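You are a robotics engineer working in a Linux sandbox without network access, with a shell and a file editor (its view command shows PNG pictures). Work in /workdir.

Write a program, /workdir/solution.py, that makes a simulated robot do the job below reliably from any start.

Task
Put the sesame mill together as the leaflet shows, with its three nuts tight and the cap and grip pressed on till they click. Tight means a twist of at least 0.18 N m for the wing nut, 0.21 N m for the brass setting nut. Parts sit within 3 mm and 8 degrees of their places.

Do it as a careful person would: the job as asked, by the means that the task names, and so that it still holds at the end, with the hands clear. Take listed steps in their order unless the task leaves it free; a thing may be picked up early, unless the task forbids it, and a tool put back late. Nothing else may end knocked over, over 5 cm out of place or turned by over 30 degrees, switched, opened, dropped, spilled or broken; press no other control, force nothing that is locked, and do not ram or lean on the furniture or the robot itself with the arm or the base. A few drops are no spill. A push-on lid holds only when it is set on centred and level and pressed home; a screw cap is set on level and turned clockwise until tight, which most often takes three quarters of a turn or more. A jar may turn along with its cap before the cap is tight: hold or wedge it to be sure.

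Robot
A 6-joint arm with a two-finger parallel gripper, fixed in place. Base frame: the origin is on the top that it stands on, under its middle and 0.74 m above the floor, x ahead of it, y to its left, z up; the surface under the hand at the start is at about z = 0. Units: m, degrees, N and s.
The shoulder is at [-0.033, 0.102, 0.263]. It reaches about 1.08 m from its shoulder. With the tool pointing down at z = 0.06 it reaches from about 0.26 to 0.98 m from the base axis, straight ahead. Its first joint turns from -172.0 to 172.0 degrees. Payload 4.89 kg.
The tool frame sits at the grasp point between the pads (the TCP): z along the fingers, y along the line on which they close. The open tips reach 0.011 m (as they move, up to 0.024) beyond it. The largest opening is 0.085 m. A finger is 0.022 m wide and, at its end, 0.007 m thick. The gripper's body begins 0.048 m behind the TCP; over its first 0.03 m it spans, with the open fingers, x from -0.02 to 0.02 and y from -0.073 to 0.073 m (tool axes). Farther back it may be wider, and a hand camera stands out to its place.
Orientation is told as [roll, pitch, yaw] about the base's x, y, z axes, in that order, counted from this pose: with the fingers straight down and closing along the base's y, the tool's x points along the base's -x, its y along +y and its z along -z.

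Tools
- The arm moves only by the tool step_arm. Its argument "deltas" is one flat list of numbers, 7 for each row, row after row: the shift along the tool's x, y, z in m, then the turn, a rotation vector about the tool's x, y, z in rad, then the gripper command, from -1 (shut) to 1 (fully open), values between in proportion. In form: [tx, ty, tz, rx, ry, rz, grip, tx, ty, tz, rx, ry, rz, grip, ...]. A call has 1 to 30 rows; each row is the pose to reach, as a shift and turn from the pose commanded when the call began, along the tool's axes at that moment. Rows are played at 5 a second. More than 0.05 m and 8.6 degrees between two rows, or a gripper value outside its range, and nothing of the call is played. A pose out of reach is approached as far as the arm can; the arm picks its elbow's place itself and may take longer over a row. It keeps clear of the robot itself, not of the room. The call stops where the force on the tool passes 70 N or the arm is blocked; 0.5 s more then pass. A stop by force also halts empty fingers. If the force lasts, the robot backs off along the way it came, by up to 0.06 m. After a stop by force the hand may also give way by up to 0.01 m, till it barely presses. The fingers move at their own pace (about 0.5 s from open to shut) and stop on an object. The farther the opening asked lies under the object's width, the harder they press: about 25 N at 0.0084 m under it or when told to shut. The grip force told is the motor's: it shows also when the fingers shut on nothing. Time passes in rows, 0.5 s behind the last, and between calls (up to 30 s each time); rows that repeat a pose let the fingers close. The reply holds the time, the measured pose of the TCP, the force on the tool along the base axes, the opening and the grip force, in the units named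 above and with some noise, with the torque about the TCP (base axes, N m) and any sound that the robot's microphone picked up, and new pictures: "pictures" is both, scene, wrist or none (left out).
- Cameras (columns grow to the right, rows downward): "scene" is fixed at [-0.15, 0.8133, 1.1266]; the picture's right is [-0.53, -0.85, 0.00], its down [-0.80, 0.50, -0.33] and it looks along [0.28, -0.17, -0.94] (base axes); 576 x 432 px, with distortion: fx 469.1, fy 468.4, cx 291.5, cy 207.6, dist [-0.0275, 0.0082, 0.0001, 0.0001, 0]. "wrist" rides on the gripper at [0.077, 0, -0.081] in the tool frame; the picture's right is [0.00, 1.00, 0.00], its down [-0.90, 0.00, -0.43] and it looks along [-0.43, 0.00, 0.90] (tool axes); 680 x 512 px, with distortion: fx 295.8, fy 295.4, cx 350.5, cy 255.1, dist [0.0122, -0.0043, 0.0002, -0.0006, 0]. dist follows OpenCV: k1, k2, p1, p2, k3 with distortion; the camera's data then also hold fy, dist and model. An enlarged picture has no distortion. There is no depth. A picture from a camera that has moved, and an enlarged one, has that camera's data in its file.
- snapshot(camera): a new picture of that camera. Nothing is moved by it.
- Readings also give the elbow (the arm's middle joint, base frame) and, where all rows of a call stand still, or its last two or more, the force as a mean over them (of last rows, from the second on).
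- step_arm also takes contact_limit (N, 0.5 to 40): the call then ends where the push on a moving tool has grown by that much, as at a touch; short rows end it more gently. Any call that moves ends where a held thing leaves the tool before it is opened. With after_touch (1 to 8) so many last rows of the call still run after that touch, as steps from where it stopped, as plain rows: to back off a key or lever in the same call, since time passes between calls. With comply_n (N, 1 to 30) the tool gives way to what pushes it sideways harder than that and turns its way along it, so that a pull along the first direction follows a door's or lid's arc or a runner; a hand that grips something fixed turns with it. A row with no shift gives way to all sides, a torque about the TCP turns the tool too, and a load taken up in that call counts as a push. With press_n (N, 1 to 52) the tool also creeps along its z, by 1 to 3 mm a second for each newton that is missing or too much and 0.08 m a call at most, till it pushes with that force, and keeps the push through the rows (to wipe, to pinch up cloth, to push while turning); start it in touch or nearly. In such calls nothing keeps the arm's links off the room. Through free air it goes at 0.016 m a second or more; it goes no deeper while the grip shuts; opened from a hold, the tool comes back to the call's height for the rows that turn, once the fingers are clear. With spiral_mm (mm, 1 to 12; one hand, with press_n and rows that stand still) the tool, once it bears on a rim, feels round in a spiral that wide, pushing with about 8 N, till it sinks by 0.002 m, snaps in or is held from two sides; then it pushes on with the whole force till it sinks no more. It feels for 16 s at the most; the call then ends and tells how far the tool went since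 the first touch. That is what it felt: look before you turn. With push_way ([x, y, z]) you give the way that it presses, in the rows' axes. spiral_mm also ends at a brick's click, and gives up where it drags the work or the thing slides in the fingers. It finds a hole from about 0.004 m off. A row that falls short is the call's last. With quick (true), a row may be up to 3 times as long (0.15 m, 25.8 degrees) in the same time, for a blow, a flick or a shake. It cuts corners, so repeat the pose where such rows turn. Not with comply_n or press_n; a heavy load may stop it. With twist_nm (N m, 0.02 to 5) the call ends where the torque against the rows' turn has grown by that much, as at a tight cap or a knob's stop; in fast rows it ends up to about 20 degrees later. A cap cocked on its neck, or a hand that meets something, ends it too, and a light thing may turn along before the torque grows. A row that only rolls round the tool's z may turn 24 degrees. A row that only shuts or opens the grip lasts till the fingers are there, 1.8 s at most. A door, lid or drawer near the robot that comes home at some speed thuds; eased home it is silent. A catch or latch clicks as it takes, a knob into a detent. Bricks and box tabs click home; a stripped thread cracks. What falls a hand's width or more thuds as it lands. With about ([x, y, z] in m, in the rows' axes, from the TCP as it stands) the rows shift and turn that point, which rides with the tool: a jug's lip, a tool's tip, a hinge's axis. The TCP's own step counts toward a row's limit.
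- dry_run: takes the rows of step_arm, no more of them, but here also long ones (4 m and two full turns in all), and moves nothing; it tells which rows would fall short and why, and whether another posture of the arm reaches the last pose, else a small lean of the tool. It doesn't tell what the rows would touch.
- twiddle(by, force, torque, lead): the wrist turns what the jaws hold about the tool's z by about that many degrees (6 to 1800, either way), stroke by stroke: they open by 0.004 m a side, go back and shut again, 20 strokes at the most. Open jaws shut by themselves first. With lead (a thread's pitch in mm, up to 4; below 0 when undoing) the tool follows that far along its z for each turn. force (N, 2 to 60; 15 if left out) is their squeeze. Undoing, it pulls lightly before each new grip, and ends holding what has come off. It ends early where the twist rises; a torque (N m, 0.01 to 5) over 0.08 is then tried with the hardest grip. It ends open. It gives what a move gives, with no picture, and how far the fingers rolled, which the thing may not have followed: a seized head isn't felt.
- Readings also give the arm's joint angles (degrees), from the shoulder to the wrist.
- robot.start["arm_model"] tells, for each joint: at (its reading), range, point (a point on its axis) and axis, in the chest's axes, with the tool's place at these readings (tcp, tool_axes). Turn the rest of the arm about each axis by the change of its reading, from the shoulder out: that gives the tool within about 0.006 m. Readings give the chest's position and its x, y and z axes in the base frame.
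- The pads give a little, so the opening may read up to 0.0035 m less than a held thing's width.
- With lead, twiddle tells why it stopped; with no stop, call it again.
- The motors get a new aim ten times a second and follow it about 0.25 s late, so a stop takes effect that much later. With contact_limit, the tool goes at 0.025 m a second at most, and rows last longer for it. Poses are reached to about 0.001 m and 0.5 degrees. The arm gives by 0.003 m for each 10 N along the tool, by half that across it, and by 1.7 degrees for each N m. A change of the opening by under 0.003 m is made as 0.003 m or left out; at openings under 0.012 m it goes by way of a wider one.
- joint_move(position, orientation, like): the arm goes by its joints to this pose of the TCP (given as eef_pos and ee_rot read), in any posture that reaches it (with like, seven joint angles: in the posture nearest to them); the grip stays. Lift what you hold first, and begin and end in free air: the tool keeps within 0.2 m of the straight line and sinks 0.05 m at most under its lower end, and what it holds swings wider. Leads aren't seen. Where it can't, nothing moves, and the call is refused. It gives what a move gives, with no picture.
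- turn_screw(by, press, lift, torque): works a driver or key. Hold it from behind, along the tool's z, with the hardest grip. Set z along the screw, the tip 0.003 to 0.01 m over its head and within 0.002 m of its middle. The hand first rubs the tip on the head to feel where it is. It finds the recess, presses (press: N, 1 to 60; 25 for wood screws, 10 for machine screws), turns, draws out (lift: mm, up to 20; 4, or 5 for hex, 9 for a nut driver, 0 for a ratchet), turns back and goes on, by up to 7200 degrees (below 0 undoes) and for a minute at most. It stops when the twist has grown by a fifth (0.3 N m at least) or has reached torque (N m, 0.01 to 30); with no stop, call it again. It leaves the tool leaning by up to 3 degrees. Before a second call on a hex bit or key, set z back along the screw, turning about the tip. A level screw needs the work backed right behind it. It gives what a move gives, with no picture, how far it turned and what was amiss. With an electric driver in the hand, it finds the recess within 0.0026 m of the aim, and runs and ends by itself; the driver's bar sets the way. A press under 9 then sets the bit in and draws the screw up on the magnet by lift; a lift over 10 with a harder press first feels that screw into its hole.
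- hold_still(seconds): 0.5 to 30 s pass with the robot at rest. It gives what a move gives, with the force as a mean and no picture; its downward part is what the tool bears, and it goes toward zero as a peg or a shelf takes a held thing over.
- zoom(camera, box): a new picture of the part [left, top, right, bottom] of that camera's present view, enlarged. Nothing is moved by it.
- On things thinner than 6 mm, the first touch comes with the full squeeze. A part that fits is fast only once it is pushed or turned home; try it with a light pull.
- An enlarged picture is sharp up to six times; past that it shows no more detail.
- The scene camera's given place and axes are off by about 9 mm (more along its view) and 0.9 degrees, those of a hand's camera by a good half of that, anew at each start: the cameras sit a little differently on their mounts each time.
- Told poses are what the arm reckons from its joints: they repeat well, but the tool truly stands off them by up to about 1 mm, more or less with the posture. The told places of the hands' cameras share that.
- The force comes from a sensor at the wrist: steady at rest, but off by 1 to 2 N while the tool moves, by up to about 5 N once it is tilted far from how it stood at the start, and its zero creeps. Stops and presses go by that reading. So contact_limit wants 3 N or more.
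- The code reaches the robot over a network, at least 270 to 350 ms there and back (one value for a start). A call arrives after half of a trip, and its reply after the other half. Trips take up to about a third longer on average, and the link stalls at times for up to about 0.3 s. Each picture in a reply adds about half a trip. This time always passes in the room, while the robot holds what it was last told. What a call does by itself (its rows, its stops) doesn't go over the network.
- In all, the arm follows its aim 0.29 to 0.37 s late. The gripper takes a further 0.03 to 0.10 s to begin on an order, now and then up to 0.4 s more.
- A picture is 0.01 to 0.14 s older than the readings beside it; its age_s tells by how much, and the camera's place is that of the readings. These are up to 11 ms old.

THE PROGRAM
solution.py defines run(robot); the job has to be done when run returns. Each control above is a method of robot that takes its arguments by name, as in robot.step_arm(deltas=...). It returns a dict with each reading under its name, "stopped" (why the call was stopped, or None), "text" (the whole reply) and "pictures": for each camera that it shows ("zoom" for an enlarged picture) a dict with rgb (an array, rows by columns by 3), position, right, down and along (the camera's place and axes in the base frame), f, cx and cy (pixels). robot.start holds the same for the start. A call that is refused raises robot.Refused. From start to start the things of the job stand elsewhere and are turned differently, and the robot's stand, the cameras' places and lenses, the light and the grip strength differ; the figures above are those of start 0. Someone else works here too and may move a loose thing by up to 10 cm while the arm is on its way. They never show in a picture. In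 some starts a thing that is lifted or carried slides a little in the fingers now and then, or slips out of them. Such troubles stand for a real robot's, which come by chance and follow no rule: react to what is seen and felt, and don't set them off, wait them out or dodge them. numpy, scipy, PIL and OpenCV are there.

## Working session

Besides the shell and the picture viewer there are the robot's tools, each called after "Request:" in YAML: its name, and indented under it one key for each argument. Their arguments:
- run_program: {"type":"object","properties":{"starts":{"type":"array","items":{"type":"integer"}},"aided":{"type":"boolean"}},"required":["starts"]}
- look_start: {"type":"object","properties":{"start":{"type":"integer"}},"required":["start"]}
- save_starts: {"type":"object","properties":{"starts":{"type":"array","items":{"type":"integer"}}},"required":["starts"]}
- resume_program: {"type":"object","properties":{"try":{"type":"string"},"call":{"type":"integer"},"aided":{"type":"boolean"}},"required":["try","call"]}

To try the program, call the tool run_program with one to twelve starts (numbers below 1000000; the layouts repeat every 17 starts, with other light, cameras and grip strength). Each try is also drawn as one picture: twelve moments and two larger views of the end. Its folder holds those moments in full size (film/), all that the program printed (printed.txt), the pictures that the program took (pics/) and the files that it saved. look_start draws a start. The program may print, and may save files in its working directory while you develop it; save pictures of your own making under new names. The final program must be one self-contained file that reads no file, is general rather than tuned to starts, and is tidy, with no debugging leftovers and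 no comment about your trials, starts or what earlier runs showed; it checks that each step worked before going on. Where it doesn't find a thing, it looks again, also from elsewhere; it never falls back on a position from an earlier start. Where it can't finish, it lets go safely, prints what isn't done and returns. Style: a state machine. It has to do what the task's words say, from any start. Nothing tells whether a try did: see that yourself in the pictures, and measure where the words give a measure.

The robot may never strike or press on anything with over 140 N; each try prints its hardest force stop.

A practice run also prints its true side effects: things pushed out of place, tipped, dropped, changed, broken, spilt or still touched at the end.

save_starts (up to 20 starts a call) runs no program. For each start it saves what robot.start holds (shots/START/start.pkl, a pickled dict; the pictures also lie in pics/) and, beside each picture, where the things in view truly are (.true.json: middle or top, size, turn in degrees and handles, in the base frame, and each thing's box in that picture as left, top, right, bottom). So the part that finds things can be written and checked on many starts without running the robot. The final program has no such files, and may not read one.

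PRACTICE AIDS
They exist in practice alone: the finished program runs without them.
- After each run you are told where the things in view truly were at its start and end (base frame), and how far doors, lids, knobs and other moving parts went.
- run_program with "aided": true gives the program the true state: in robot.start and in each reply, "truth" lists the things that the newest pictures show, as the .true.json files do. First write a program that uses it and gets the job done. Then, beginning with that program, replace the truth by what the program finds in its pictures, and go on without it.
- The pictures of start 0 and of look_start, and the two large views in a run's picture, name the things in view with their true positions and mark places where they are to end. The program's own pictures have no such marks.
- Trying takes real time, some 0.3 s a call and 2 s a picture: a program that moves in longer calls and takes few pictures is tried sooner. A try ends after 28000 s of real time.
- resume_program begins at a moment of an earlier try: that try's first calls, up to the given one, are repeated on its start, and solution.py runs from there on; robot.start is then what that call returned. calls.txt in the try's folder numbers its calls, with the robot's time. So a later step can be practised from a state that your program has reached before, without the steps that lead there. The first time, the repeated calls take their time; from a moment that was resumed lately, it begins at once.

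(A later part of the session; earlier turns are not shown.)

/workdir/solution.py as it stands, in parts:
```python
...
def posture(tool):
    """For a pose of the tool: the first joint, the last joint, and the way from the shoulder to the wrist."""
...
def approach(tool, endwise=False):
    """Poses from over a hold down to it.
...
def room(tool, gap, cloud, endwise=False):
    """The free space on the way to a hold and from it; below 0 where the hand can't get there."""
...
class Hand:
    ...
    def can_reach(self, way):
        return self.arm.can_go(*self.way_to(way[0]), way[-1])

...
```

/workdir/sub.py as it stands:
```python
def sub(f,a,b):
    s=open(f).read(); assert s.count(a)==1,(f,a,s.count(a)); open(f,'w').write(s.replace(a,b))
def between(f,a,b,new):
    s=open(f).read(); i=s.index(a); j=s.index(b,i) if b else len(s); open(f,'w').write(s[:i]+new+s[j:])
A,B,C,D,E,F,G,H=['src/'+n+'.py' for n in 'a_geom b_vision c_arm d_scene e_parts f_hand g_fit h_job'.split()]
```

```bash
cd /workdir && sed -n 1060,1560p solution.py
```

```text
    def __init__(self, arm, parts):
        self.arm, self.parts = arm, parts
        self.mill = self.leaflet = self.table_tint = None

    def solids(self, but=None):
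        return [(MILL, self.mill)] + [(part.shape, part.pose) for part in self.parts
                                      if part is not but and part.pose is not None]

    def cloud(self, but=None):
        """Points on all that the hand must not touch."""
        slope = [(z / 2 - 6, y, z) for y in range(-220, 221, 10) for z in range(0, 271, 10)]
        return np.vstack([carry(self.leaflet, slope)] + [carry(pose, shape.cloud) for shape, pose in self.solids(but)])

    def way_out(self, part):
        """The level shift that takes a part clear of the deck's overhang."""
        x, y, z = carry(inverse(self.mill) @ part.pose, part.shape.cloud).T
        under = np.max(DECK_SIDE + 6 - np.abs(y[(np.abs(x - 4) < 59) & (z < 46)]), initial=0.0)
        return self.mill[:3, 1] * np.sign(y.mean()) * (under if under < 40 else 0.0)

    def in_lane(self, part):
        return DRAWER_LANE.distances(carry(inverse(self.mill) @ part.pose, part.shape.cloud)).min() < 0

    def coloured_like(self, part, views, points, slack):
        """Whether these points have the part's colour, as far as the pictures show it."""
        tint = median_tint(views, points[::len(points) // 200 + 1], 0.4, self.solids(but=part))
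        return tint is None or colour_miss(tint - self.table_tint, part.colour) <= slack

    def confirm(self, part):
        """Measures a loose part from near by; tells whether it stands about where it was."""
        view = self.arm.look(part.middle(), part.radius + 12)
        pose, share = fit([view], part.shape, part.pose, 6, 4, self.solids(but=part))
        if share > part.least_share:
            part.pose = pose
        return share > part.least_share

    def rise(self, height=TRAVEL_HEIGHT):
        """The commanded pose, raised to this height if it is lower."""
        return within_reach(shift(z=max(height - self.arm.aim[2, 3], 0)) @ self.arm.aim)

    def look_down(self, point, yaw, height, radius=None):
        """A picture of a place from above it, or from as near there as the hand has room."""
        stand = within_reach(hand_at((*point[:2], height), yaw))
        while abs(posture(stand)[1]) > ROLL_LIMIT - 10:
            stand = stand @ turn(z=20)
        goals = [self.rise(), stand] if self.leaflet is None else waypoints(self.arm.aim, self.clear_stand(stand))
        self.arm.go(*goals, roughly=True, opening=FULL_OPENING, rest=2)
        return self.arm.look(None if radius is None else point, radius)

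    def clear_stand(self, stand):
        """The pose, moved up and toward the mill's front till nothing is near the hand."""
        cloud = self.cloud()
        for _ in range(20):
            if (reachable(stand) and free_space(stand, FULL_OPENING, cloud) > 15
                    and carry(inverse(self.mill), stand[:3, 3])[0] < 200):
                return stand
            stand = within_reach(shift(*(-10 * self.mill[:3, 0] + 15 * UP * (stand[2, 3] < 300))) @ stand)
        return self.rise()

    def mill_guesses(self):
        """Places where the mill may be: what the fixed camera shows first, then all round the robot."""
        picture = self.arm.robot.snapshot(camera='scene')['pictures']['scene']
        yield from green_spots(picture['rgb'], camera_pose(picture), picture['f'],
                               np.array([picture['cx'], picture['cy']]))[:3]
        for angle in (0, 35, -35, 70, -70):
            self.arm.go(self.rise(380))
            view = self.look_down(heading(bearing(self.arm.pose[:3, 3]) + angle) * 550, 0, 380)
            yield from green_spots(view.rgb, view.camera, view.focal, view.centre)[:2]

    def find_mill(self):
        for guess in self.mill_guesses():
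            self.arm.go(self.rise(340))
            view = self.look_down(guess, bearing(guess) - 60, 340, 230)
            plan = Plan([view], shift(*guess[:2]), (-260, 260), (-260, 260), 2.0)
            for pose in plan.matches(MILL, shift(), 2):
                pose, share = fit([view], MILL, pose, 6, 2, rise=8)
                if share > 0.5 and self.measure_mill(shift(z=-pose[2, 3]) @ pose):
                    return
        raise Setback('the mill is not to be seen')

    def measure_mill(self, mill):
        """Fixes the mill's pose and the camera's mount from several sides; tells whether the pictures agree."""
        middle, views = carry(mill, (-15, 0, 60)), []
        above = carry(mill, (0, 0, 235))
        straight = posture(hand_at(above, 0))[0]
        offsets = {150: (0, 0, 0), 90: (-50, 70, 0), 30: (-70, 0, 0),
                   -30: (0, 0, -50), -90: (-50, -70, 0), -150: (0, 0, 0)}
        stands = [hand_at(above, straight + angle) @ shift(*offset) for angle, offset in offsets.items()]
        stands.append(hand_at(carry(mill, (-110, 0, 230)), yaw_of(mill), 25, yaw_of(mill)))
        for stand in stands:
            self.arm.go(stand, rest=3)
            views.append(self.arm.look(middle, 100))
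        self.mill, self.arm.mount, share = calibrate(views, mill)
        return share > 0.6

    def survey(self, yaw=0.0):
        """Finds the leaflet and the loose parts that stand upright; gives its pictures of the whole table."""
        places = [(-170, -310), (80, -310), (80, -105), (80, 105), (80, 310), (-170, 310), (-170, 105), (-170, -105)]
        yaw += yaw_of(self.mill)
        views = [self.look_down(carry(self.mill, (*place, 0)), yaw, 300, 175) for place in places]
        if self.leaflet is None:
            table = np.stack(np.meshgrid(np.arange(-280, 90, 10), np.arange(-400, 400, 10), 0), -1).reshape(-1, 3)
            self.table_tint = median_tint(views, carry(self.mill, table))
            view = self.look_down(carry(self.mill, (130, 0, 0)), yaw, 380)
            self.leaflet = find_leaflet(view, self.mill, self.table_tint)
        self.locate(views)
        return views

    def locate(self, views):
        """Gives each loose part, the large ones first, the free place on the table where it matches best."""
        loose, plan = [part for part in self.parts if not part.mounted], Plan(views, self.mill, *TABLE[1:])
        for part in loose:
            part.pose, part.examined = None, False
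        for part in sorted(loose, key=lambda part: -part.radius):
            found = best_first(self.matches(part, part.shape, plan, [shift()], 8, 0.0))
            if found and found[0].share > 0.55 and found[0].merit > 0.26:
                part.pose = found[0].pose

    def matches(self, part, shape, plan, rests, count, colour_slack):
        """Places on a plan that have the part's colour, and its edges as it lies in one of the rests."""
        solids = self.solids(but=part)
        free = plan.free_cells([(LEAFLET, self.leaflet), *solids])
        for pose in [pose for rest in rests for pose in plan.matches(shape, rest, count, free)]:
            middle = part.middle(pose)
            views = sorted(plan.views, key=lambda view: length(view.project(middle) - view.size / 2))[:3]
            views = [view for view in views if view.frames(view.project(middle))]
            clear_of_mill = MILL.contains(carry(inverse(self.mill) @ pose, part.shape.body)).mean() < 0.05
            if views and clear_of_mill and self.coloured_like(part, views, part.top(pose), colour_slack):
                squat = part.radius < 15 and yaw_period(shape, pose) > shape.period
                for angle in (0, 90) if squat else (0,):
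                    yield match(views, shape, turned_about(middle, 0, 0, angle) @ pose, 1 + part.radius / 12, solids)

    def matches_near(self, part, views, middle, reach, count, cell):
        """The part's matches within reach of a place, on the table or on the mill and whichever way up."""
        found, middle = [], carry(inverse(self.mill), middle)
        for z, *ranges in FLOORS:
            xs, ys = (np.clip(span, mean - reach, mean + reach) for span, mean in zip(ranges, middle))
            if np.ptp(xs) and np.ptp(ys):
                plan = Plan(views, raised(self.mill, z), xs, ys, cell, part.radius)
                found += self.matches(part, part.shape.whole, plan, part.rests, count, 0.2)
        return best_first(found)

    def search(self, part, middle):
        """Looks for a part round a place, from two sides."""
        yaw = posture(hand_at((*middle[:2], 300), 0))[0]
        self.hunt(part, [self.look_down(middle, yaw + side, 300, 175) for side in (-45, 45)], middle, 170)

    def hunt(self, part, views, middle, reach):
        """Examines the places that look most like the part in these pictures, till one of them holds it."""
        part.pose, tried = None, []
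        found = self.matches_near(part, views, middle, reach, 4, 1.0)
        found.sort(key=lambda guess: -guess.merit / (1 + (part.foot(guess.pose) > 4)))  # the mill's own edges mislead
        for guess in [part.middle(guess.pose) for guess in found if guess.share > part.least_share - 0.1]:
            if part.pose is None and len(tried) < 3 and all(length((guess - old)[:2]) > part.radius for old in tried):
                tried.append(guess)
                part.pose = self.examine(part, guess)

    def examine(self, part, middle):
        """How the part lies at this place, seen from near by and three sides; None if it isn't there."""
        yaw, height = posture(hand_at(middle, 0))[0], middle[2] + 95 + part.radius / 2
        views = [self.look_down(middle, yaw + side, height, part.radius + 22) for side in (120, 0, -120)]
        part.examined = True
        return self.judge(part, views, middle)

    def judge(self, part, views, middle):
        """The first likely pose that each of these pictures bears out; None if there is none."""
        shape, solids = part.shape.whole, self.solids(but=part)
        for pose, least_merit in self.likely_poses(part, views, middle):
            weights = [len(view.edges(shape, pose, solids)[0]) + 1 for view in views]
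            share, merit = np.average([match([view], shape, pose, 1, solids)[1:] for view in views], 0, weights)
            if (share > part.least_share + 0.04 and merit > least_merit
                    and self.coloured_like(part, views, part.top(pose), 0.08)):
                return pose
        return None

    def likely_poses(self, part, views, middle):
        """How the part may lie here, each with the merit that it has to show: about flat, else propped on a thing."""
        shape, solids = part.shape.whole, self.solids(but=part)

        def tilting(pose, reach):
            return match(views, shape, pose, reach, solids, rise=5, sway=10)

        found = self.matches_near(part, views, middle, 8 + part.radius / 4, 1, max(0.5, part.radius / 50))
        about_face = [turned_about(part.middle(flat.pose), 0, 0, 180) @ flat.pose
                      for flat in found[:3] if 20 < tilt_of(flat.pose) < 160]
        found = best_first(found + [match(views, shape, pose, 5, solids) for pose in about_face])
        if not found:
            return
        if part.kind == 'drawer':  # its upside-down outline matches when it stands, too
            found = [flat for flat in found if tilt_of(flat.pose) < 20 and flat.merit > 0.7 * found[0].merit] or found
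        flat, best = max(((flat, tilting(flat.pose, 1)) for flat in found[:2]), key=lambda pair: pair[1].merit)
        if best.merit < 1.3 * found[0].merit:
            best = found[0]
        elif length(swing_between(best.pose[2, :3], flat.pose[2, :3])) < 5:
            best = flat
        yield best.pose, 0.1
        if best.share > 0.2:
            leaning = [turned_about(part.middle(flat.pose), *(heading(toward) * tilt)) @ flat.pose
                       for tilt, toward in product((12, 24), range(0, 360, 45))]
            leaning = [tilting(raised(pose, part.foot(flat.pose) - part.foot(pose)), 12) for pose in leaning]
            yield tilting(best_first(leaning)[0].pose, 2).pose, 0.22

    def face_mill(self, side):
        """Goes to where the camera sees the mill aslant from the front, this far to its left."""
        yaw = yaw_of(self.mill)
        stand = hand_at(carry(self.mill, (-110, side, 215)), yaw, 25, yaw)
        if apart(self.arm.aim, stand) > 1:
            self.arm.go(self.rise(215), stand, opening=FULL_OPENING, rest=3)

    def off_seat(self, part, seat):
        """Measures how far a part in the mill is from its seat, along the way it goes in; None if it isn't there."""
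        self.face_mill(part.seat[1, 3])
        out = -self.mill[:3, 0] if part.kind == 'drawer' else UP
        view = self.arm.look(part.middle(seat) + 6 * out, part.radius + 14)
        solids = self.solids(but=part)
        poses = [shift(*(out * off)) @ seat @ stance for stance in part.stances for off in np.arange(-1, 20, 0.7)]
        pose = max(poses, key=lambda pose: edge_score(view, part.shape, pose, solids))

        def model(n):
            return shift(*(n[:3] + out * n[3])) @ pose @ turn(z=n[4]), None

        numbers, share = refine([view], part.shape, model, (0.1, 0.1, 0.1, 1.0, 5 if part.shape.period else 0.01),
                                solids=solids)
        pose = model(numbers)[0]
        if (share < part.least_share or edge_score(view, part.shape, pose, solids) < part.least_share / 2
                or not self.coloured_like(part, [view], carry(pose, part.shape.body), 0.2)):
            return None
        part.pose = pose
        return (pose - seat)[:3, 3] @ out


# ---------------------------------------------------------------- the parts

ANY_SIDE, BY_THE_SIDES, BY_THE_ENDS = range(0, 360, 15), (90, 270), (0, 180)
OFF_THE_FLATS = [angle + half for angle in range(-45, 46, 15) for half in (0, 180)]


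class Hold(NamedTuple):
    """A way to grip a part: tool is in the part's frame, width lies between the pads, a low cost is better."""
    tool: np.ndarray
    width: float
    cost: float
    endwise: bool = False

    @property
    def opening(self):
        return min(max(self.width + 11, 16), FULL_OPENING)

    def way(self, pose):
        """The hand's way down to a part in this pose."""
        return approach(pose @ self.tool, self.endwise)

    def corners(self):
        """The corners of the hand, shut on the part and open, in the tool frame."""
        return np.vstack([hand_shape(round(gap)).corners for gap in (self.width, self.opening)]).reshape(-1, 3)


def clasps(width, floor, sides, leans=(0,), spot=(0, 0), cost=0.0):
    """Holds that close on a spot of a part from these sides, with no corner of a finger lower than floor.

    A lean over 0 raises the camera's side of the hand. Earlier leans are better.
    """
    def tips(lean):
        height = floor + 9 * np.sin(np.radians(abs(lean))) + abs(lean) / 25
        return shift(-lean / 12, 0, height) @ FINGERS_DOWN @ turn(y=lean)

    return [Hold(shift(*spot) @ turn(z=side - 90) @ tips(lean) @ shift(z=-tip_reach(width)), width, cost + 3 * rank)
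            for rank, lean in enumerate(leans) for side in sides]


def drawer_holds():
    by_the_box = [clasps(52, 12, BY_THE_SIDES, (0, 15), (x, 0), abs(x) / 10) for x in (0, -15, 15, 28)]
    by_a_wall = [clasps(4, 22, BY_THE_SIDES, (0, 15), (x, y), 6 + abs(x) / 10) for x in (0, -25) for y in (-24, 24)]
    return sum(by_the_box + by_a_wall, clasps(14, 16, BY_THE_SIDES, (0, 15), (-61, 0), 8))


def hopper_holds():
    """They pinch its sloping wall."""
    wall, tips = shift(32, 0, 20) @ turn(y=45), FINGERS_DOWN @ shift(z=-tip_reach(2))
    return [Hold(turn(z=side) @ wall @ turn(z=half) @ tips, 3, 0) for side in ANY_SIDE for half in (-90, 90)]


HOLDS = {
    'drawer': drawer_holds(),
    'bush': clasps(16, 1.5, ANY_SIDE, (30, 0, -20)),
    'disc': clasps(56, 1.3, OFF_THE_FLATS, (30, 0, -20)) + clasps(50, 1.3, BY_THE_SIDES, (0, -20), cost=4),
    'runner': clasps(20, 35, ANY_SIDE, (0, 20, -20)),
    'housing': clasps(44, 32.5, ANY_SIDE, (30, 0, -20)),
    'spacer': clasps(16, 1.5, ANY_SIDE, (0, 15, 26, -20)),
    'wing nut': clasps(14, 2, BY_THE_SIDES, (0, 15, -15, 26)) + clasps(34, 10, BY_THE_ENDS, (0, 15, -15), cost=12),
    'hopper': hopper_holds(),
    'crank': (clasps(28, 1.5, BY_THE_SIDES, (0, 15, -15)) + clasps(14, 1.5, BY_THE_SIDES, (0, 15, -15), (32, 0), 9)
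              + clasps(14, 1.5, BY_THE_SIDES, (0, 15, -15), (46, 0), 12)),
    'collar': clasps(22, 1.3, ANY_SIDE, (0, 15, -15)),
    'nut': clasps(32, 1.5, ANY_SIDE, (0, 15, -15, -26)) + clasps(32, PLATE_TOP + 0.5, ANY_SIDE, cost=15),
    'cap': clasps(16, 1.5, ANY_SIDE, (0, 15, -15, -26)),
    'grip': clasps(27, 14, ANY_SIDE, (0, 15, -15, 26, -26))}


def pinches(width, z, x=0.0, sides=range(0, 180, 30)):
    """Places where the pads can meet a part from two sides: frames that close along their y, and the width."""
    return [(upright(x, 0, z, side), width) for side in sides]


def ring_pinches(width, z):
    """At this height, and higher up for a ring that stands against the mill's plate."""
    return pinches(width, z) + pinches(width, PLATE_TOP + 1.7)


def end_pinches(height, x, y):
    return [(shift(x, y, height / 2) @ turn(x=90), height)]


PINCHES = {
    'drawer': (sum((pinches(52, z, x, [0]) for x in (-30, 0, 30) for z in (8, 26)), [])
               + end_pinches(34, 0, -20) + end_pinches(34, 0, 20)),
    'bush': ring_pinches(16, 6.5), 'spacer': ring_pinches(16, 6), 'cap': ring_pinches(16, 5),
    'collar': pinches(22, 4),
    'disc': pinches(50, 6, sides=[0]) + pinches(56, 6, sides=range(30, 151, 30)),
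    'runner': pinches(20, 25) + pinches(20, 45) + pinches(56, 6),
    'housing': pinches(70, 20) + pinches(44, 38),
    'wing nut': pinches(34, 12, sides=[84, 90, 96]) + pinches(14, 5, sides=[0]) + end_pinches(18.5, 0, 0),
    'hopper': pinches(51, 6),
    'crank': pinches(28, 6, 0, [0]) + pinches(14, 6, 32, [0]) + end_pinches(12, 0, -10) + end_pinches(12, 0, 10),
    'nut': ring_pinches(32, 8),
    'grip': pinches(27, 26) + pinches(21, 7)}
PINCH_LEANS = -30, -20, -10, 0, 10, 20, 30, 35, 40, 45, 50, 60
COLOURS = {'drawer': 'wood', 'grip': 'wood', 'bush': 'brass', 'nut': 'brass', 'housing': 'red', 'cap': 'red',
           'collar': 'blue', 'hopper': 'steel'}
# The share of its edges that a close picture of a part has to show; wood and bright metal have soft ones.
LEAST_SHARES = {'drawer': 0.33, 'grip': 0.33, 'hopper': 0.33, 'crank': 0.38}


class Thread(NamedTuple):
    pitch: float
    travel: float  # how far over its seat the nut first takes the thread
    tight: float  # the twist in N m that it is given


THREADS = {'wing nut': Thread(1.0, 6.0, 0.31), 'nut': Thread(1.25, 7.5, 0.33)}
SNAP_TRAVEL = {'cap': 1.0, 'grip': 1.4}
# How far a part may stand turned from its seat; the runner sets where the crank points.
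MOST_ASKEW = {'disc': 5.0, 'runner': 2.0}
# The ways in which a part may stand turned on its seat; the crank droops till its nut is tight.
STANCES = {'wing nut': [turn(z=angle) for angle in range(-90, 90, 6)],
           'disc': [turn(z=angle) for angle in range(-90, 90, 6)],
           'runner': [turn(z=angle) for angle in range(-30, 30, 5)],
           'crank': [turn(y=angle) for angle in range(0, 15, 2)]}

# The other ways in which a part may lie after a fall; a plain ring is the same either way up.
ON_SIDE, ON_OTHER_SIDE, ON_HEAD = turn(x=90), turn(x=-90), turn(x=180)
TUMBLES = {'drawer': [ON_SIDE, ON_OTHER_SIDE, ON_HEAD, turn(y=90)],
           'bush': [ON_SIDE], 'spacer': [ON_SIDE], 'collar': [ON_SIDE],
           'disc': [ON_SIDE @ turn(z=roll) for roll in (0, 45, 90, 135)] + [ON_HEAD],
           'runner': [turn(x=110)],
           'housing': [ON_SIDE @ turn(z=roll) for roll in (-20, 0, 20)] + [turn(x=137), ON_HEAD],
           'wing nut': [ON_SIDE @ turn(z=roll) for roll in (-18, 18)] + [turn(x=120), ON_HEAD],
           'hopper': [turn(x=58), ON_HEAD],
           'crank': [turn(y=2.8) @ ON_SIDE, turn(y=2.8) @ ON_OTHER_SIDE, turn(y=-8) @ ON_HEAD],
           'nut': [ON_SIDE, ON_HEAD],
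           'cap': [ON_SIDE, turn(x=139), ON_HEAD],
           'grip': [turn(x=83), turn(x=146), ON_HEAD]}


class Part:
    """One part: where it belongs in the mill's frame, and where it is now in the base frame."""

    def __init__(self, name, kind, seat, entry):
        self.name, self.kind, self.seat = name, kind, seat
        self.entry = entry  # height of its foot where it first meets the mill
        self.shape, self.holds, self.colour = SHAPES[kind], HOLDS[kind], COLOURS.get(kind, 'grey')
        self.thread = THREADS.get(kind)
        self.travel = self.thread.travel if self.thread else SNAP_TRAVEL.get(kind, 0.0)
        self.stances = STANCES.get(kind, [turn()])
        surface = np.vstack([self.shape.cloud, self.shape.points])
        self.rests = [raised(rest, -carry(rest, surface)[:, 2].min()) for rest in [turn(), *TUMBLES[kind]]]
        self.height = self.shape.bounds[1][2]
        self.least_share = LEAST_SHARES.get(kind, 0.48)
        self.pose, self.steps = None, 0
        self.examined = False  # whether the pose was measured from near by
        self.doubts = []  # holds that have not served, and what any like them now cost more
        self.mounted, self.fastened, self.done = False, not self.travel, False

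    def middle(self, pose=None):
        return carry(self.pose if pose is None else pose, self.shape.middle)

    @property
    def radius(self):
        return length(np.subtract(*self.shape.bounds)) / 2

    def foot(self, pose=None):
        return carry(self.pose if pose is None else pose, self.shape.cloud)[:, 2].min()

    def top(self, pose):
        """Points in the upper part of its body, where its colour shows from above."""
        body = carry(pose, self.shape.body)
        return body[body[:, 2] >= np.quantile(body[:, 2], 0.6)]

    def cost_of(self, hold):
        def alike(tool):
            return length((tool - hold.tool)[:3, 3]) < 15 and length((tool - hold.tool)[:3, :3].ravel()) < 0.6

        return hold.cost + sum(extra for old, extra in self.doubts if alike(old.tool))

    def pinch_holds(self):
        """Holds with level jaws and any lean, whichever way up the part lies; a shallow one costs more."""
        for frame, width in PINCHES[self.kind]:
            at = self.pose @ frame
            slope = abs(at[2, 1])
            if slope < 0.27:
                level = hand_at(at[:3, 3] - UP * slope * width / 2, bearing(at[:3, 1]) - 90)
                width *= np.sqrt(1 - slope ** 2)
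                for half, lean, off, depth in product((0, 180), PINCH_LEANS, (-7, 0, 7), (1, 2, 3, 6, 10)):
                    tool = level @ turn(z=half) @ turn(y=lean) @ shift(off, 0, depth - tip_reach(width))
                    yield Hold(inverse(self.pose) @ tool, width, 9 / depth + abs(off) / 6 + abs(lean) / 40)


def leaflet_order():
    left, right = shift(y=STUD_OFFSET), shift(y=-STUD_OFFSET)
    return [
        Part('drawer', 'drawer', shift(z=PLATE_TOP), PLATE_TOP + 15),
        Part('brass bush', 'bush', shift(z=DECK_TOP), AXLE_TOP),
        Part('lower disc', 'disc', upright(0, 0, DECK_TOP, 90), AXLE_TOP),
        Part('runner', 'runner', upright(0, 0, 67, 92), AXLE_TOP),
        Part('housing', 'housing', upright(0, 0, DECK_TOP, 90), AXLE_TOP),
        Part('first spacer', 'spacer', right @ shift(z=62), STUD_TOP),
        Part('second spacer', 'spacer', left @ shift(z=62), STUD_TOP),
        Part('first wing nut', 'wing nut', right @ shift(z=74), STUD_TOP),
        Part('second wing nut', 'wing nut', left @ shift(z=74), STUD_TOP),
        Part('hopper', 'hopper', shift(z=86), AXLE_TOP),
        Part('crank', 'crank', upright(0, 0, 122, -90), AXLE_TOP),
        Part('blue collar', 'collar', shift(z=134), AXLE_TOP),
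        Part('brass setting nut', 'nut', shift(z=142), AXLE_TOP),
        Part('axle cap', 'cap', shift(z=160), AXLE_TOP),
        Part('crank grip', 'grip', shift(0, -CRANK_THROW, 134), 146.0)]


# ---------------------------------------------------------------- picking and placing

def twins(pose, period):
    """The poses in which a part with this period looks the same as in this one."""
    return [pose @ turn(z=angle) for angle in range(0, 360, period or 15)]


def best_seat(seats, held, gap, cloud):
    """Of these poses for a held part, the one that leaves the hand most room, and that room."""
    tools = [seat @ inverse(held) for seat in seats]
    rooms = [room(tool, gap, cloud) for tool in tools]
    best = np.argmax([min(free, 8) - abs(posture(tool)[1]) / 200 for free, tool in zip(rooms, tools)])
    return seats[best], rooms[best]


def above_floor(part, holds):
    """Those of the holds in which the hand stays over what the part lies on."""
    floor = part.foot() + 0.4
    return [hold for hold in holds if carry(part.pose @ hold.tool, hold.corners())[:, 2].min() > floor]


# Directions, in the tool frame, that may point up when a part is set down.
SLANTS = np.array([(turn(y=-lean) @ turn(x=side))[:3, 2] * -1
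                   for lean in range(-35, 71, 5) for side in range(-50, 51, 10)])


def landing(part, hold, most_lean=71):
    """The pose over the origin in which a part in this hold is best let go, and what that costs.

    It should be as upright as it can, yet not have far to fall when the hand is just clear of the table.
    """
    held = inverse(hold.tool)
    ups = np.vstack([held[:3, 2], SLANTS])
    ups = ups[ups[:, 2] < -np.cos(np.radians(most_lean))]
    foot = (carry(held, part.shape.cloud) @ ups.T).min(0)
    lowest = np.minimum(foot, (hold.corners() @ ups.T).min(0) - 1)
    tilts = np.degrees(np.arccos(np.clip(ups @ held[:3, 2], -1, 1)))
    costs = tilts / 6 + 6 * (tilts > 33) + (foot - lowest) / 3 + 2 * ups[:, 2]
    best = costs.argmin()
    tool = shift(z=-lowest[best])
    tool[:3, :3] = Rotation.align_vectors([UP], [ups[best]])[0].as_matrix()
    return shift(*-part.middle(tool @ held)[:2]) @ tool @ held, costs[best]


class Hand:
    """Takes parts up and brings them to their places."""

    def __init__(self, arm, bench):
        self.arm, self.bench = arm, bench
        self.hold = self.held = None  # how the part is gripped, and its pose in the tool frame
        self.slack = 0.0  # how unsure the width between the pads is

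    def way_to(self, goal):
        level = self.hold is not None and abs(goal[2, 2] - self.arm.aim[2, 2]) < 0.05
        return waypoints(self.arm.aim, goal, level)

    def travel(self, goal, **options):
        self.arm.sync()
        self.arm.go(*self.way_to(goal), rest=2, **options)

    def can_reach(self, way):
        return self.arm.can_go(*self.way_to(way[0]), way[-1])

    def plan_hold(self, part, seats):
```

```bash
cd /workdir && sed -n 1560,2062p solution.py
```

```text
    def plan_hold(self, part, seats):
        """The best hold for taking the part up and setting it on one of seats(hold); None if there is none."""
        cloud, ranked = self.bench.cloud(but=part), []
        for hold in above_floor(part, part.holds):
            tool = part.pose @ hold.tool
            free = room(tool, hold.opening, cloud)
            if free > 0.5:
                ranked.append((part.cost_of(hold) - min(free, 12) + abs(posture(tool)[1]) / 100, hold))
        for _, hold in sorted(ranked, key=lambda entry: entry[0]):
            if (best_seat(seats(hold), inverse(hold.tool), hold.opening, cloud)[1] > 0.5
                    and self.can_reach(hold.way(part.pose))):
                return hold
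        return None

    def plan_shift(self, part):
        """The best hold for standing the part upright, or more nearly so, on a free place; None if there is none."""
        cloud, own = self.bench.cloud(but=part), carry(part.pose, part.shape.cloud)
        holds = [hold for hold in above_floor(part, part.pinch_holds())
                 if clearance(part.pose @ hold.tool, hold.width + 3, own) > 0.5
                 and all(clearance(tool, hold.opening, own) > 2 for tool in approach(part.pose @ hold.tool)[1:])]
        holds += above_floor(part, part.holds) if tilt_of(part.pose) < 20 or part.kind == 'hopper' else []
        holds = [hold._replace(cost=part.cost_of(hold) + landing(part, hold)[1]) for hold in holds]
        holds += [hold._replace(cost=hold.cost + 5, endwise=True) for hold in holds]
        for hold in sorted(holds, key=lambda hold: hold.cost):
            if (room(part.pose @ hold.tool, hold.opening, cloud, hold.endwise) > 1
                    and self.can_reach(hold.way(part.pose))):
                return hold
        return None

    def hover(self, part, hold):
        self.travel(hold.way(part.pose)[0], opening=hold.opening)

    def grasp(self, part, hold, slack=0.0):
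        """Comes down from over the part and shuts the fingers on it."""
        arm, way = self.arm, hold.way(part.pose)
        arm.move(*way, step=8, contact_limit=7, rest=2)
        if length((arm.aim - way[-1])[:3, 3]) > 1.5:
            part.doubts.append((hold, 20))
            raise Setback('the fingers met something beside it')
        self.held = inverse(arm.pose) @ part.pose
        self.held[1, 3] = inverse(hold.tool)[1, 3]
        arm.set_opening(SHUT)
        self.hold, self.slack = hold, slack
        if not self.holding():
            part.doubts.append((hold, 8))
            raise Setback('it is not between the pads')

    def lift(self, part):
        loose = raised(self.arm.aim, 4)
        clear = shift(*self.bench.way_out(part)) @ loose
        self.arm.go(loose, clear, approach(clear, True)[1] if self.hold.endwise else raised(clear, 12), step=8)

    def holding(self):
        if self.hold is None:
            return False
        return max(self.hold.width - self.slack - 2.5, 0.5) < self.arm.gap < self.hold.width + self.slack + 2

    def inspect(self, part):
        """Looks how the part sits between the pads; tells whether it still sits about as it was taken."""
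        view = self.arm.look(part.middle(self.arm.pose @ self.held), part.radius + 8)
        taken, across = view.tool @ self.held, view.tool[:3, 1]
        along = np.cross(across, UP)
        along /= length(along)
        pivot = carry(view.tool, (0, 0, tip_reach(self.hold.width) - 4))

        def fitted(yaw):
            """From the part turned by yaw: the share of edges that match, its slide along the pads, and its pose."""
            def model(n):
                tilted = turned_about(pivot, *(across * n[3] + UP * (yaw + n[4])))
                return shift(*(along * n[0] + across * n[1] + UP * n[2])) @ tilted @ taken, None

            numbers, share = refine([view], part.shape, model, (1, 0.3, 0.1, 0.3, 1 if part.shape.period else 0.01))
            return share - 0.05 * bool(yaw), abs(numbers[0]), model(numbers)[0]

        yaws = (0, -3, 3, -6, 6) if part.shape.period and not part.thread else (0,)
        share, slide, pose = max(map(fitted, yaws), key=lambda found: found[0])
        self.held = inverse(view.tool) @ pose
        return share > part.least_share and slide < (2.5 if part.kind == 'hopper' else 1.2)

    def bring(self, part, goal):
        """Carries the part to this pose in free air."""
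        self.travel(goal @ inverse(self.held))
        if not (self.holding() and self.inspect(part)):
            raise Setback('it has moved in the fingers')
        self.arm.land(goal @ inverse(self.held))

    def height_over(self, seat):
        return (self.arm.pose @ self.held)[2, 3] - seat[2, 3]

    def lower(self, seat, limit=10):
        """Lowers the held part toward seat till it bears; tells how far over seat it then is."""
        self.arm.move(raised(self.arm.aim, -self.height_over(seat) - 2.5), step=5, contact_limit=limit, rest=1)
        if not self.holding():
            raise Setback('it has left the fingers')
        return self.height_over(seat)

    def insert(self, part, seat):
        """Lowers the held part onto seat; where it bears on a rim, it feels round for the way in."""
        arm = self.arm
        for twist in (0, 4, -8, 4):
            if self.lower(seat) < 2:
                return
            if twist and part.shape.period:
                axis = shift(*seat[:3, 3])
                arm.move(axis @ turn(z=twist) @ inverse(axis) @ raised(arm.aim, 1), rest=1)
            arm.play([arm.aim] * 2, press_n=8, spiral_mm=3, push_way=(-arm.aim[2, :3]).tolist())
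        if self.lower(seat) > 2:
            raise Setback('it does not go down')

    def release(self, part, height):
        """Lets go and rises till the TCP is this high."""
        part.pose = self.arm.pose @ self.held
        self.arm.set_opening(self.hold.opening)
        self.hold = self.held = None
        away = approach(self.arm.aim)[1]
        self.arm.go(away, step=8)
        self.arm.go(within_reach(raised(away, max(height - away[2, 3], 0))), step=25)

    def free_places(self, part, pose, cloud):
        """The pose moved to places on the table, the clearest first, and turned as the part will be in the mill."""
        mill, period = self.bench.mill, part.shape.period or 15
        places = [carry(mill, spot) for spot in product(range(-200, 41, 30), range(-280, 241, 30), [20])
                  if DRAWER_LANE.distances(np.array(spot)) > part.radius + 10]
        places.sort(key=lambda place: length((place - self.arm.pose[:3, 3])[:2]) / 20
                    - min(length(cloud[:, :2] - place[:2]).min() - part.radius, 70))
        wanted = yaw_of(mill @ part.seat) - yaw_of(pose)
        yaws = sorted(range(0, 360, 15), key=lambda yaw: abs(wrap(yaw - wanted, period)))
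        return [upright(*place[:2], 0, yaw) @ pose for place in places[:30] for yaw in yaws]

    def plan_landing(self, part):
        """The hand's pose for letting go of the held part on a free place, as nearly upright as the hold allows."""
        hold, cloud = self.hold, self.bench.cloud(but=part)
        for most_lean in (71, 56, 41, 21):
            for pose in self.free_places(part, landing(part, hold, most_lean)[0], cloud):
                tool = pose @ hold.tool
                if abs(posture(tool)[1]) < 150 and room(tool, hold.opening, cloud) > 8 and self.can_reach(approach(tool)):
                    return tool
        return None

    def set_down(self, part):
        """Lowers the held part till it bears and lets go: on a free place or, with none in reach, where it is."""
        arm, tool = self.arm, self.plan_landing(part)
        if tool is None:
            tool = raised(arm.aim, -part.foot(arm.aim @ self.held))
        else:
            self.travel(raised(tool, HOVER + 15))
        arm.move(raised(tool, -1), step=5, contact_limit=5, rest=1)
        self.release(part, 120)


# ---------------------------------------------------------------- fastening

FIRM_TWIST = 0.26  # N m; more than either kind of nut has to have


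def slide_in(hand, seat):
    """Sets the held drawer on the plate and slides it in as far as seat."""
    arm, start = hand.arm, hand.arm.pose @ hand.held
    arm.move(raised(arm.aim, 0.5 - hand.height_over(seat)), step=5, contact_limit=7, rest=1)
    if not arm.move(shift(*(seat - start)[:2, 3]) @ arm.aim, step=5, contact_limit=9, rest=1):
        raise Setback('it does not enter its slot')
    hand.lower(seat, 5)


def push_home(hand, drawer):
    """Pushes the drawer to its stop, with a finger on either side of its handle."""
    arm, mill = hand.arm, hand.bench.mill

    def behind(x):
        return mill @ shift(x - 58.3, 0, PLATE_TOP + 17) @ FINGERS_DOWN @ turn(y=-20) @ shift(z=-tip_reach(22))

    start = behind((inverse(mill) @ drawer.pose)[0, 3] - 10)
    hand.travel(raised(start, 50), opening=22)
    if not arm.move(start, step=6, contact_limit=7):
        raise Setback('the fingers met something behind it')
    arm.move(behind(6), step=5, contact_limit=12)
    arm.go(behind(-30), raised(behind(-30), 60), step=15)


def screw(hand, nut, seat):
    """Runs a nut down its thread stroke by stroke, and tightens it; tells whether it is tight."""
    arm, thread, winged = hand.arm, nut.thread, nut.kind == 'wing nut'
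    width, foot, yaw = nut.holds[0].width, max(nut.pose[2, 3], seat[2, 3]), yaw_of(nut.pose)
    lean, stroke = (7, 180) if winged else (0, 300)  # leaning keeps the knuckles off the axle

    def stand(yaw):
        toward_axle = bearing((hand.bench.mill - seat)[:3, 3])
        return hand_at((*seat[:2, 3], foot + 7), yaw, lean, toward_axle) @ shift(z=4 - tip_reach(width))

    def wound_back():
        """The place to grip from which the wrist has far to roll; a wing nut is taken between its wings."""
        if winged:
            return min(stand(yaw), stand(yaw + 180), key=lambda tool: abs(posture(tool)[1] + 75))
        return stand(posture(stand(0))[0] + 152)

    def roll(by, per_row, **options):
        parts = np.linspace(0, 1, int(np.ceil(by / per_row)) + 1)[1:]
        return arm.play([arm.aim @ shift(z=thread.pitch * by * part / 360) @ turn(z=by * part)
                         for part in (*parts, 1)], **options)

    def grip():
        """Takes the nut, and tells the twist that the hand reads when it is free."""
        arm.sync()
        arm.move(wound_back(), step=7, contact_limit=8, rest=1)
        idle = arm.twist
        arm.set_opening(SHUT)
        if abs(arm.gap - width) > 2.5:
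            raise Setback('it is not between the pads')
        return idle

    def let_go():
        arm.set_opening(width + 10)
        lift = 20 * winged
        arm.go(raised(arm.aim, lift), raised(wound_back(), lift), rest=1)

    def tighten(idle):
        """Turns on in small steps till the twist is reached, or it proves that the nut still runs free."""
        twists = [0.0]
        while max(twists) < thread.tight and len(twists) < (37 if max(twists) > 0.1 else 11):
            roll(3, 3)
            twists.append(arm.twist - idle)
        return max(twists)

    hand.travel(raised(wound_back(), 25), opening=width + 10)
    snug, twist = False, 0.0
    for _ in range(int((nut.travel + 3) / thread.pitch * 2) + 8):
        idle, begun = grip(), posture(arm.pose)[1]
        if snug:
            snug, twist = False, tighten(idle)
        else:
            per_row = 12 if foot > seat[2, 3] + 1.5 else 7
            snug = not roll(min(stroke, 29 * per_row, ROLL_LIMIT - 3 - begun), per_row, twist_nm=0.09)
        foot = max(foot - thread.pitch * (posture(arm.pose)[1] - begun) / 360, seat[2, 3])
        yaw = yaw_of(arm.pose @ FINGERS_DOWN)
        if twist > FIRM_TWIST:
            break
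        let_go()
    arm.set_opening(width + 12)
    arm.go(raised(arm.aim, 30), step=10)
    return twist > FIRM_TWIST


def press(hand, part, seat):
    """Presses on a part with the shut fingertips, harder and harder till it clicks or the push is at its limit."""
    arm, clicks = hand.arm, hand.arm.clicks
    top = part.pose[2, 3] + part.height
    over = hand_at((*seat[:2, 3], top + 6), yaw_of(hand.bench.mill)) @ shift(z=-tip_reach(SHUT))
    hand.travel(over, opening=SHUT)
    idle = arm.force[2]
    arm.move(raised(over, seat[2, 3] + part.height - top - 12), step=3, contact_limit=4)
    for _ in range(20):
        if arm.force[2] - idle > 52 or arm.clicks > clicks:
            break
        arm.play([raised(arm.aim, -2)] * 2)
    arm.go(raised(over, 20), step=8)


# ---------------------------------------------------------------- the job

class Job:
    """The state machine: each state is a method that returns the next state, or None at the end."""

    MOST_STEPS = 50  # for one part

    def __init__(self, robot):
        self.troubles = Setback, robot.Refused, ValueError  # the last where a picture gives nothing to fit
        self.arm = Arm(robot)
        self.bench = Bench(self.arm, leaflet_order())
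        self.hand = Hand(self.arm, self.bench)
        self.part = self.bench.parts[0]
        self.last_seen, self.clicks = None, 0

    def run(self):
        state = self.find_mill
        while state is not None:
            try:
                state = state()
            except self.troubles as trouble:
                print(f'{self.part.name}: {trouble}')
                state = self.recover
            self.part.steps += 1
            if self.part.steps > self.MOST_STEPS:
                state = self.give_up()

    def waiting(self):
        return [part for part in self.bench.parts if not part.done]

    def seat(self, part):
        """Where the part belongs; the crank follows the runner's hexagon, and the grip the crank's pin."""
        seat, poses = self.bench.mill @ part.seat, {other.kind: other.pose for other in self.bench.parts}
        if part.kind == 'crank':
            return seat @ turn(z=wrap(yaw_of(inverse(seat) @ poses['runner']), 60))
        if part.kind == 'grip':
            return upright(*(self.bench.mill[:3, 3] + heading(yaw_of(poses['crank'])) * CRANK_THROW)[:2], seat[2, 3])
        return seat

    def drop_offs(self, hold):
        """The poses in which the hand may let go of the part, if it has it in this hold."""
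        part = self.part
        if part.kind == 'drawer':
            return [self.seat(part) @ shift(x=-74 - hold.tool[0, 3])]
        return twins(raised(self.seat(part), part.travel), 0 if part.thread else part.shape.period)

    def find_mill(self):
        self.bench.find_mill()
        return self.survey

    def survey(self):
        self.bench.survey()
        return self.choose

    def choose(self):
        """Goes on to the next part; before the drawer, to any part that stands in its way."""
        if not self.waiting():
            return self.finish
        self.part, *later = self.waiting()
        self.last_seen, self.clicks = None, self.arm.clicks
        for part in later if self.part.kind == 'drawer' else []:
            if part.pose is not None and self.bench.in_lane(part) and part.steps < self.MOST_STEPS / 4:
                self.part = part
                return self.set_aside
        if self.part.kind == 'grip':
            return self.measure_crank
        return self.find if self.part.pose is None else self.take

    def measure_crank(self):
        """The crank droops till its nut is tight, so its pin is measured only now, from above."""
        bench = self.bench
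        crank = next(part for part in bench.parts if part.kind == 'crank')
        seat, yaw = bench.mill @ crank.seat, yaw_of(bench.mill)
        self.hand.travel(hand_at(carry(bench.mill, (0, -45, 235)), yaw), opening=FULL_OPENING)
        view = self.arm.look(crank.middle(seat), crank.radius + 8)
        pose, share = fit([view], crank.shape, seat, 1, 30, bench.solids(but=crank))
        if share > 0.4:
            crank.pose = pose
        return self.find if self.part.pose is None else self.take

    def find(self):
        """Looks for the part round its last known place, then on its seat, then on the whole table."""
        part, bench = self.part, self.bench
        part.pose, part.mounted, seat = None, False, self.seat(part)
        by_its_seat = self.last_seen is not None and length((self.last_seen - seat[:3, 3])[:2]) < 60
        if self.last_seen is not None and not by_its_seat:
            bench.search(part, self.last_seen)
        if part.pose is None and self.last_seen is not None and bench.off_seat(part, seat) is not None:
            part.mounted = True
            return self.check
        if by_its_seat:
            bench.search(part, self.last_seen)
        if part.pose is None:
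            bench.hunt(part, bench.survey(yaw=(40, -40, 90, 0, -90)[part.steps % 5]), bench.mill[:3, 3], 600)
        if part.pose is None:
            raise Setback('it is not to be seen')
        return self.take if part is self.waiting()[0] else self.choose

    def take(self):
        part, hand = self.part, self.hand
        self.last_seen = part.middle()
        hold = hand.plan_hold(part, self.drop_offs) if tilt_of(part.pose) < 20 else None
        if hold is None:
            return self.set_aside
        hand.hover(part, hold)
        if not self.bench.confirm(part):
            raise Setback('it is no longer where it was')
        hand.grasp(part, hold)
        hand.lift(part)
        return self.put

    def set_aside(self):
        """Stands a part on a free place: one that has fallen over, is in the way or can't be taken where it is."""
        part, hand = self.part, self.hand
        self.last_seen = part.middle()
        if not part.examined:
            part.pose = self.bench.examine(part, self.last_seen)
            if part.pose is None:
                raise Setback('it is no longer where it was')
        hold = hand.plan_shift(part)
        if hold is None:
            return self.make_room
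        hand.hover(part, hold)
        hand.grasp(part, hold, slack=hold.width / (1 if part.kind == 'wing nut' else 8))  # wings flip in the grip
        hand.lift(part)
        if tilt_of(part.pose) > 20:  # should it come to lie like this again, another hold is due
            part.doubts.append((hold, 4))
        hand.set_down(part)
        self.last_seen = part.middle()
        return self.find

    def make_room(self):
        """Goes on to the nearest loose part that stands in the fingers' way and can itself be set aside."""
        def gap(other):
            return length(other.middle() - self.part.middle()) - other.radius - self.part.radius

        others = [other for other in self.waiting() if other is not self.part and other.pose is not None]
        for other in sorted(others, key=gap):
            if gap(other) < 60 and other.steps < self.MOST_STEPS / 4 and self.hand.plan_shift(other) is not None:
                self.part = other
                return self.set_aside
        raise Setback('the fingers have no room round it')

    def put(self):
        part, hand = self.part, self.hand
        seat, _ = best_seat(self.drop_offs(hand.hold), hand.held, hand.hold.opening, self.bench.cloud(but=part))
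        if part.kind == 'drawer':
            hand.bring(part, self.seat(part) @ shift(-106, 0, 20))
            slide_in(hand, seat)
        else:
            hand.bring(part, raised(seat, part.entry + 5 - seat[2, 3]))
            hand.insert(part, seat)
        part.mounted = True
        hand.release(part, 215)
        return self.push if part.kind == 'drawer' else self.check

    def check(self):
        """Looks at the part in the mill, and goes on to what it still needs."""
        part, seat = self.part, self.seat(self.part)
        off = self.bench.off_seat(part, seat)
        if off is None:
            part.mounted, self.last_seen = False, seat[:3, 3]
            raise Setback('it is not in its place')
        if part.kind == 'drawer' and off > 2:
            return self.push
        if off < part.travel + 3 and not part.fastened:
            return self.tighten if part.thread else self.press_on
        askew = abs(wrap(yaw_of(inverse(seat) @ part.pose), part.shape.period or 360))
        if off > 3 or askew > MOST_ASKEW.get(part.kind, 360) + part.steps // 15:
            return self.reseat
        part.done = True
        return self.choose

    def reseat(self):
        """Takes hold of a part that hangs over its seat or stands askew on it, and lowers it again."""
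        part, hand = self.part, self.hand
        seat = min(self.drop_offs(part.holds[0]), key=lambda seat: length(turn_vector(inverse(seat) @ part.pose)))
        hold = hand.plan_hold(part, lambda hold: [seat])
        if hold is None:
            raise Setback('the fingers have no room round it')
        hand.hover(part, hold)
        hand.grasp(part, hold)
        over = raised(seat, part.pose[2, 3] + 1.5 - seat[2, 3])
        self.arm.move(over @ inverse(hand.held), step=3, contact_limit=10, rest=1)
        hand.insert(part, seat)
        hand.release(part, 215)
        return self.check

    def push(self):
        push_home(self.hand, self.part)
        return self.check

    def tighten(self):
        part = self.part
        part.fastened = screw(self.hand, part, self.seat(part))
        if not part.fastened:
            raise Setback('it is not tight yet')
        return self.check

    def press_on(self):
        part = self.part
        press(self.hand, part, self.seat(part))
        part.fastened = self.arm.clicks > self.clicks
        if not part.fastened:
            raise Setback('it has not clicked')
        return self.check

    def free_hand(self):
        """Lets go of a held part where it is safe, and lifts the hand clear."""
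        part, hand, arm = self.part, self.hand, self.arm
        arm.wait()
        if hand.holding():
            now = arm.pose @ hand.held
            if now[2, 3] < part.entry - 6 and apart(now, self.seat(part)) < 5:
                part.mounted = True
                hand.release(part, 215)
            else:
                hand.set_down(part)
                self.last_seen = part.middle()
        else:
            if hand.hold is not None:
                self.last_seen, hand.hold = arm.pose[:3, 3], None
            arm.set_opening(min(max(arm.opening, arm.gap + 10), FULL_OPENING))
            arm.move(raised(arm.aim, 15), step=8)
        arm.move(self.bench.rise(), step=25)

    def recover(self):
        self.free_hand()
        if self.bench.leaflet is None:
            return self.find_mill
        return self.check if self.part.mounted else self.find

    def give_up(self):
        try:
            self.free_hand()
        except self.troubles as trouble:
            print(f'The hand could not be cleared: {trouble}')
        print('Not done:', ', '.join(part.name for part in self.waiting()))

    def finish(self):
        self.arm.move(self.bench.rise(300), opening=FULL_OPENING)
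        print('The mill is together.')


def run(robot):
    Job(robot).run()
```

```bash
cd /workdir && python3 - <<'E'
from sub import *
sub(F,"""                if abs(posture(tool)[1]) < 150 and room(tool, hold.opening, cloud) > 8 and self.can_reach(approach(tool)):
""","""                if (abs(posture(tool)[1]) < 150 and room(tool, hold.opening, cloud) > 8
                        and self.can_reach(approach(tool))):
""")
E
python3 final.py && cp solution.py tmp/solution_043.py && rm -rf src_043 && cp -r src src_043 && python3 -c "import solution"
```

```text
2063 lines
```

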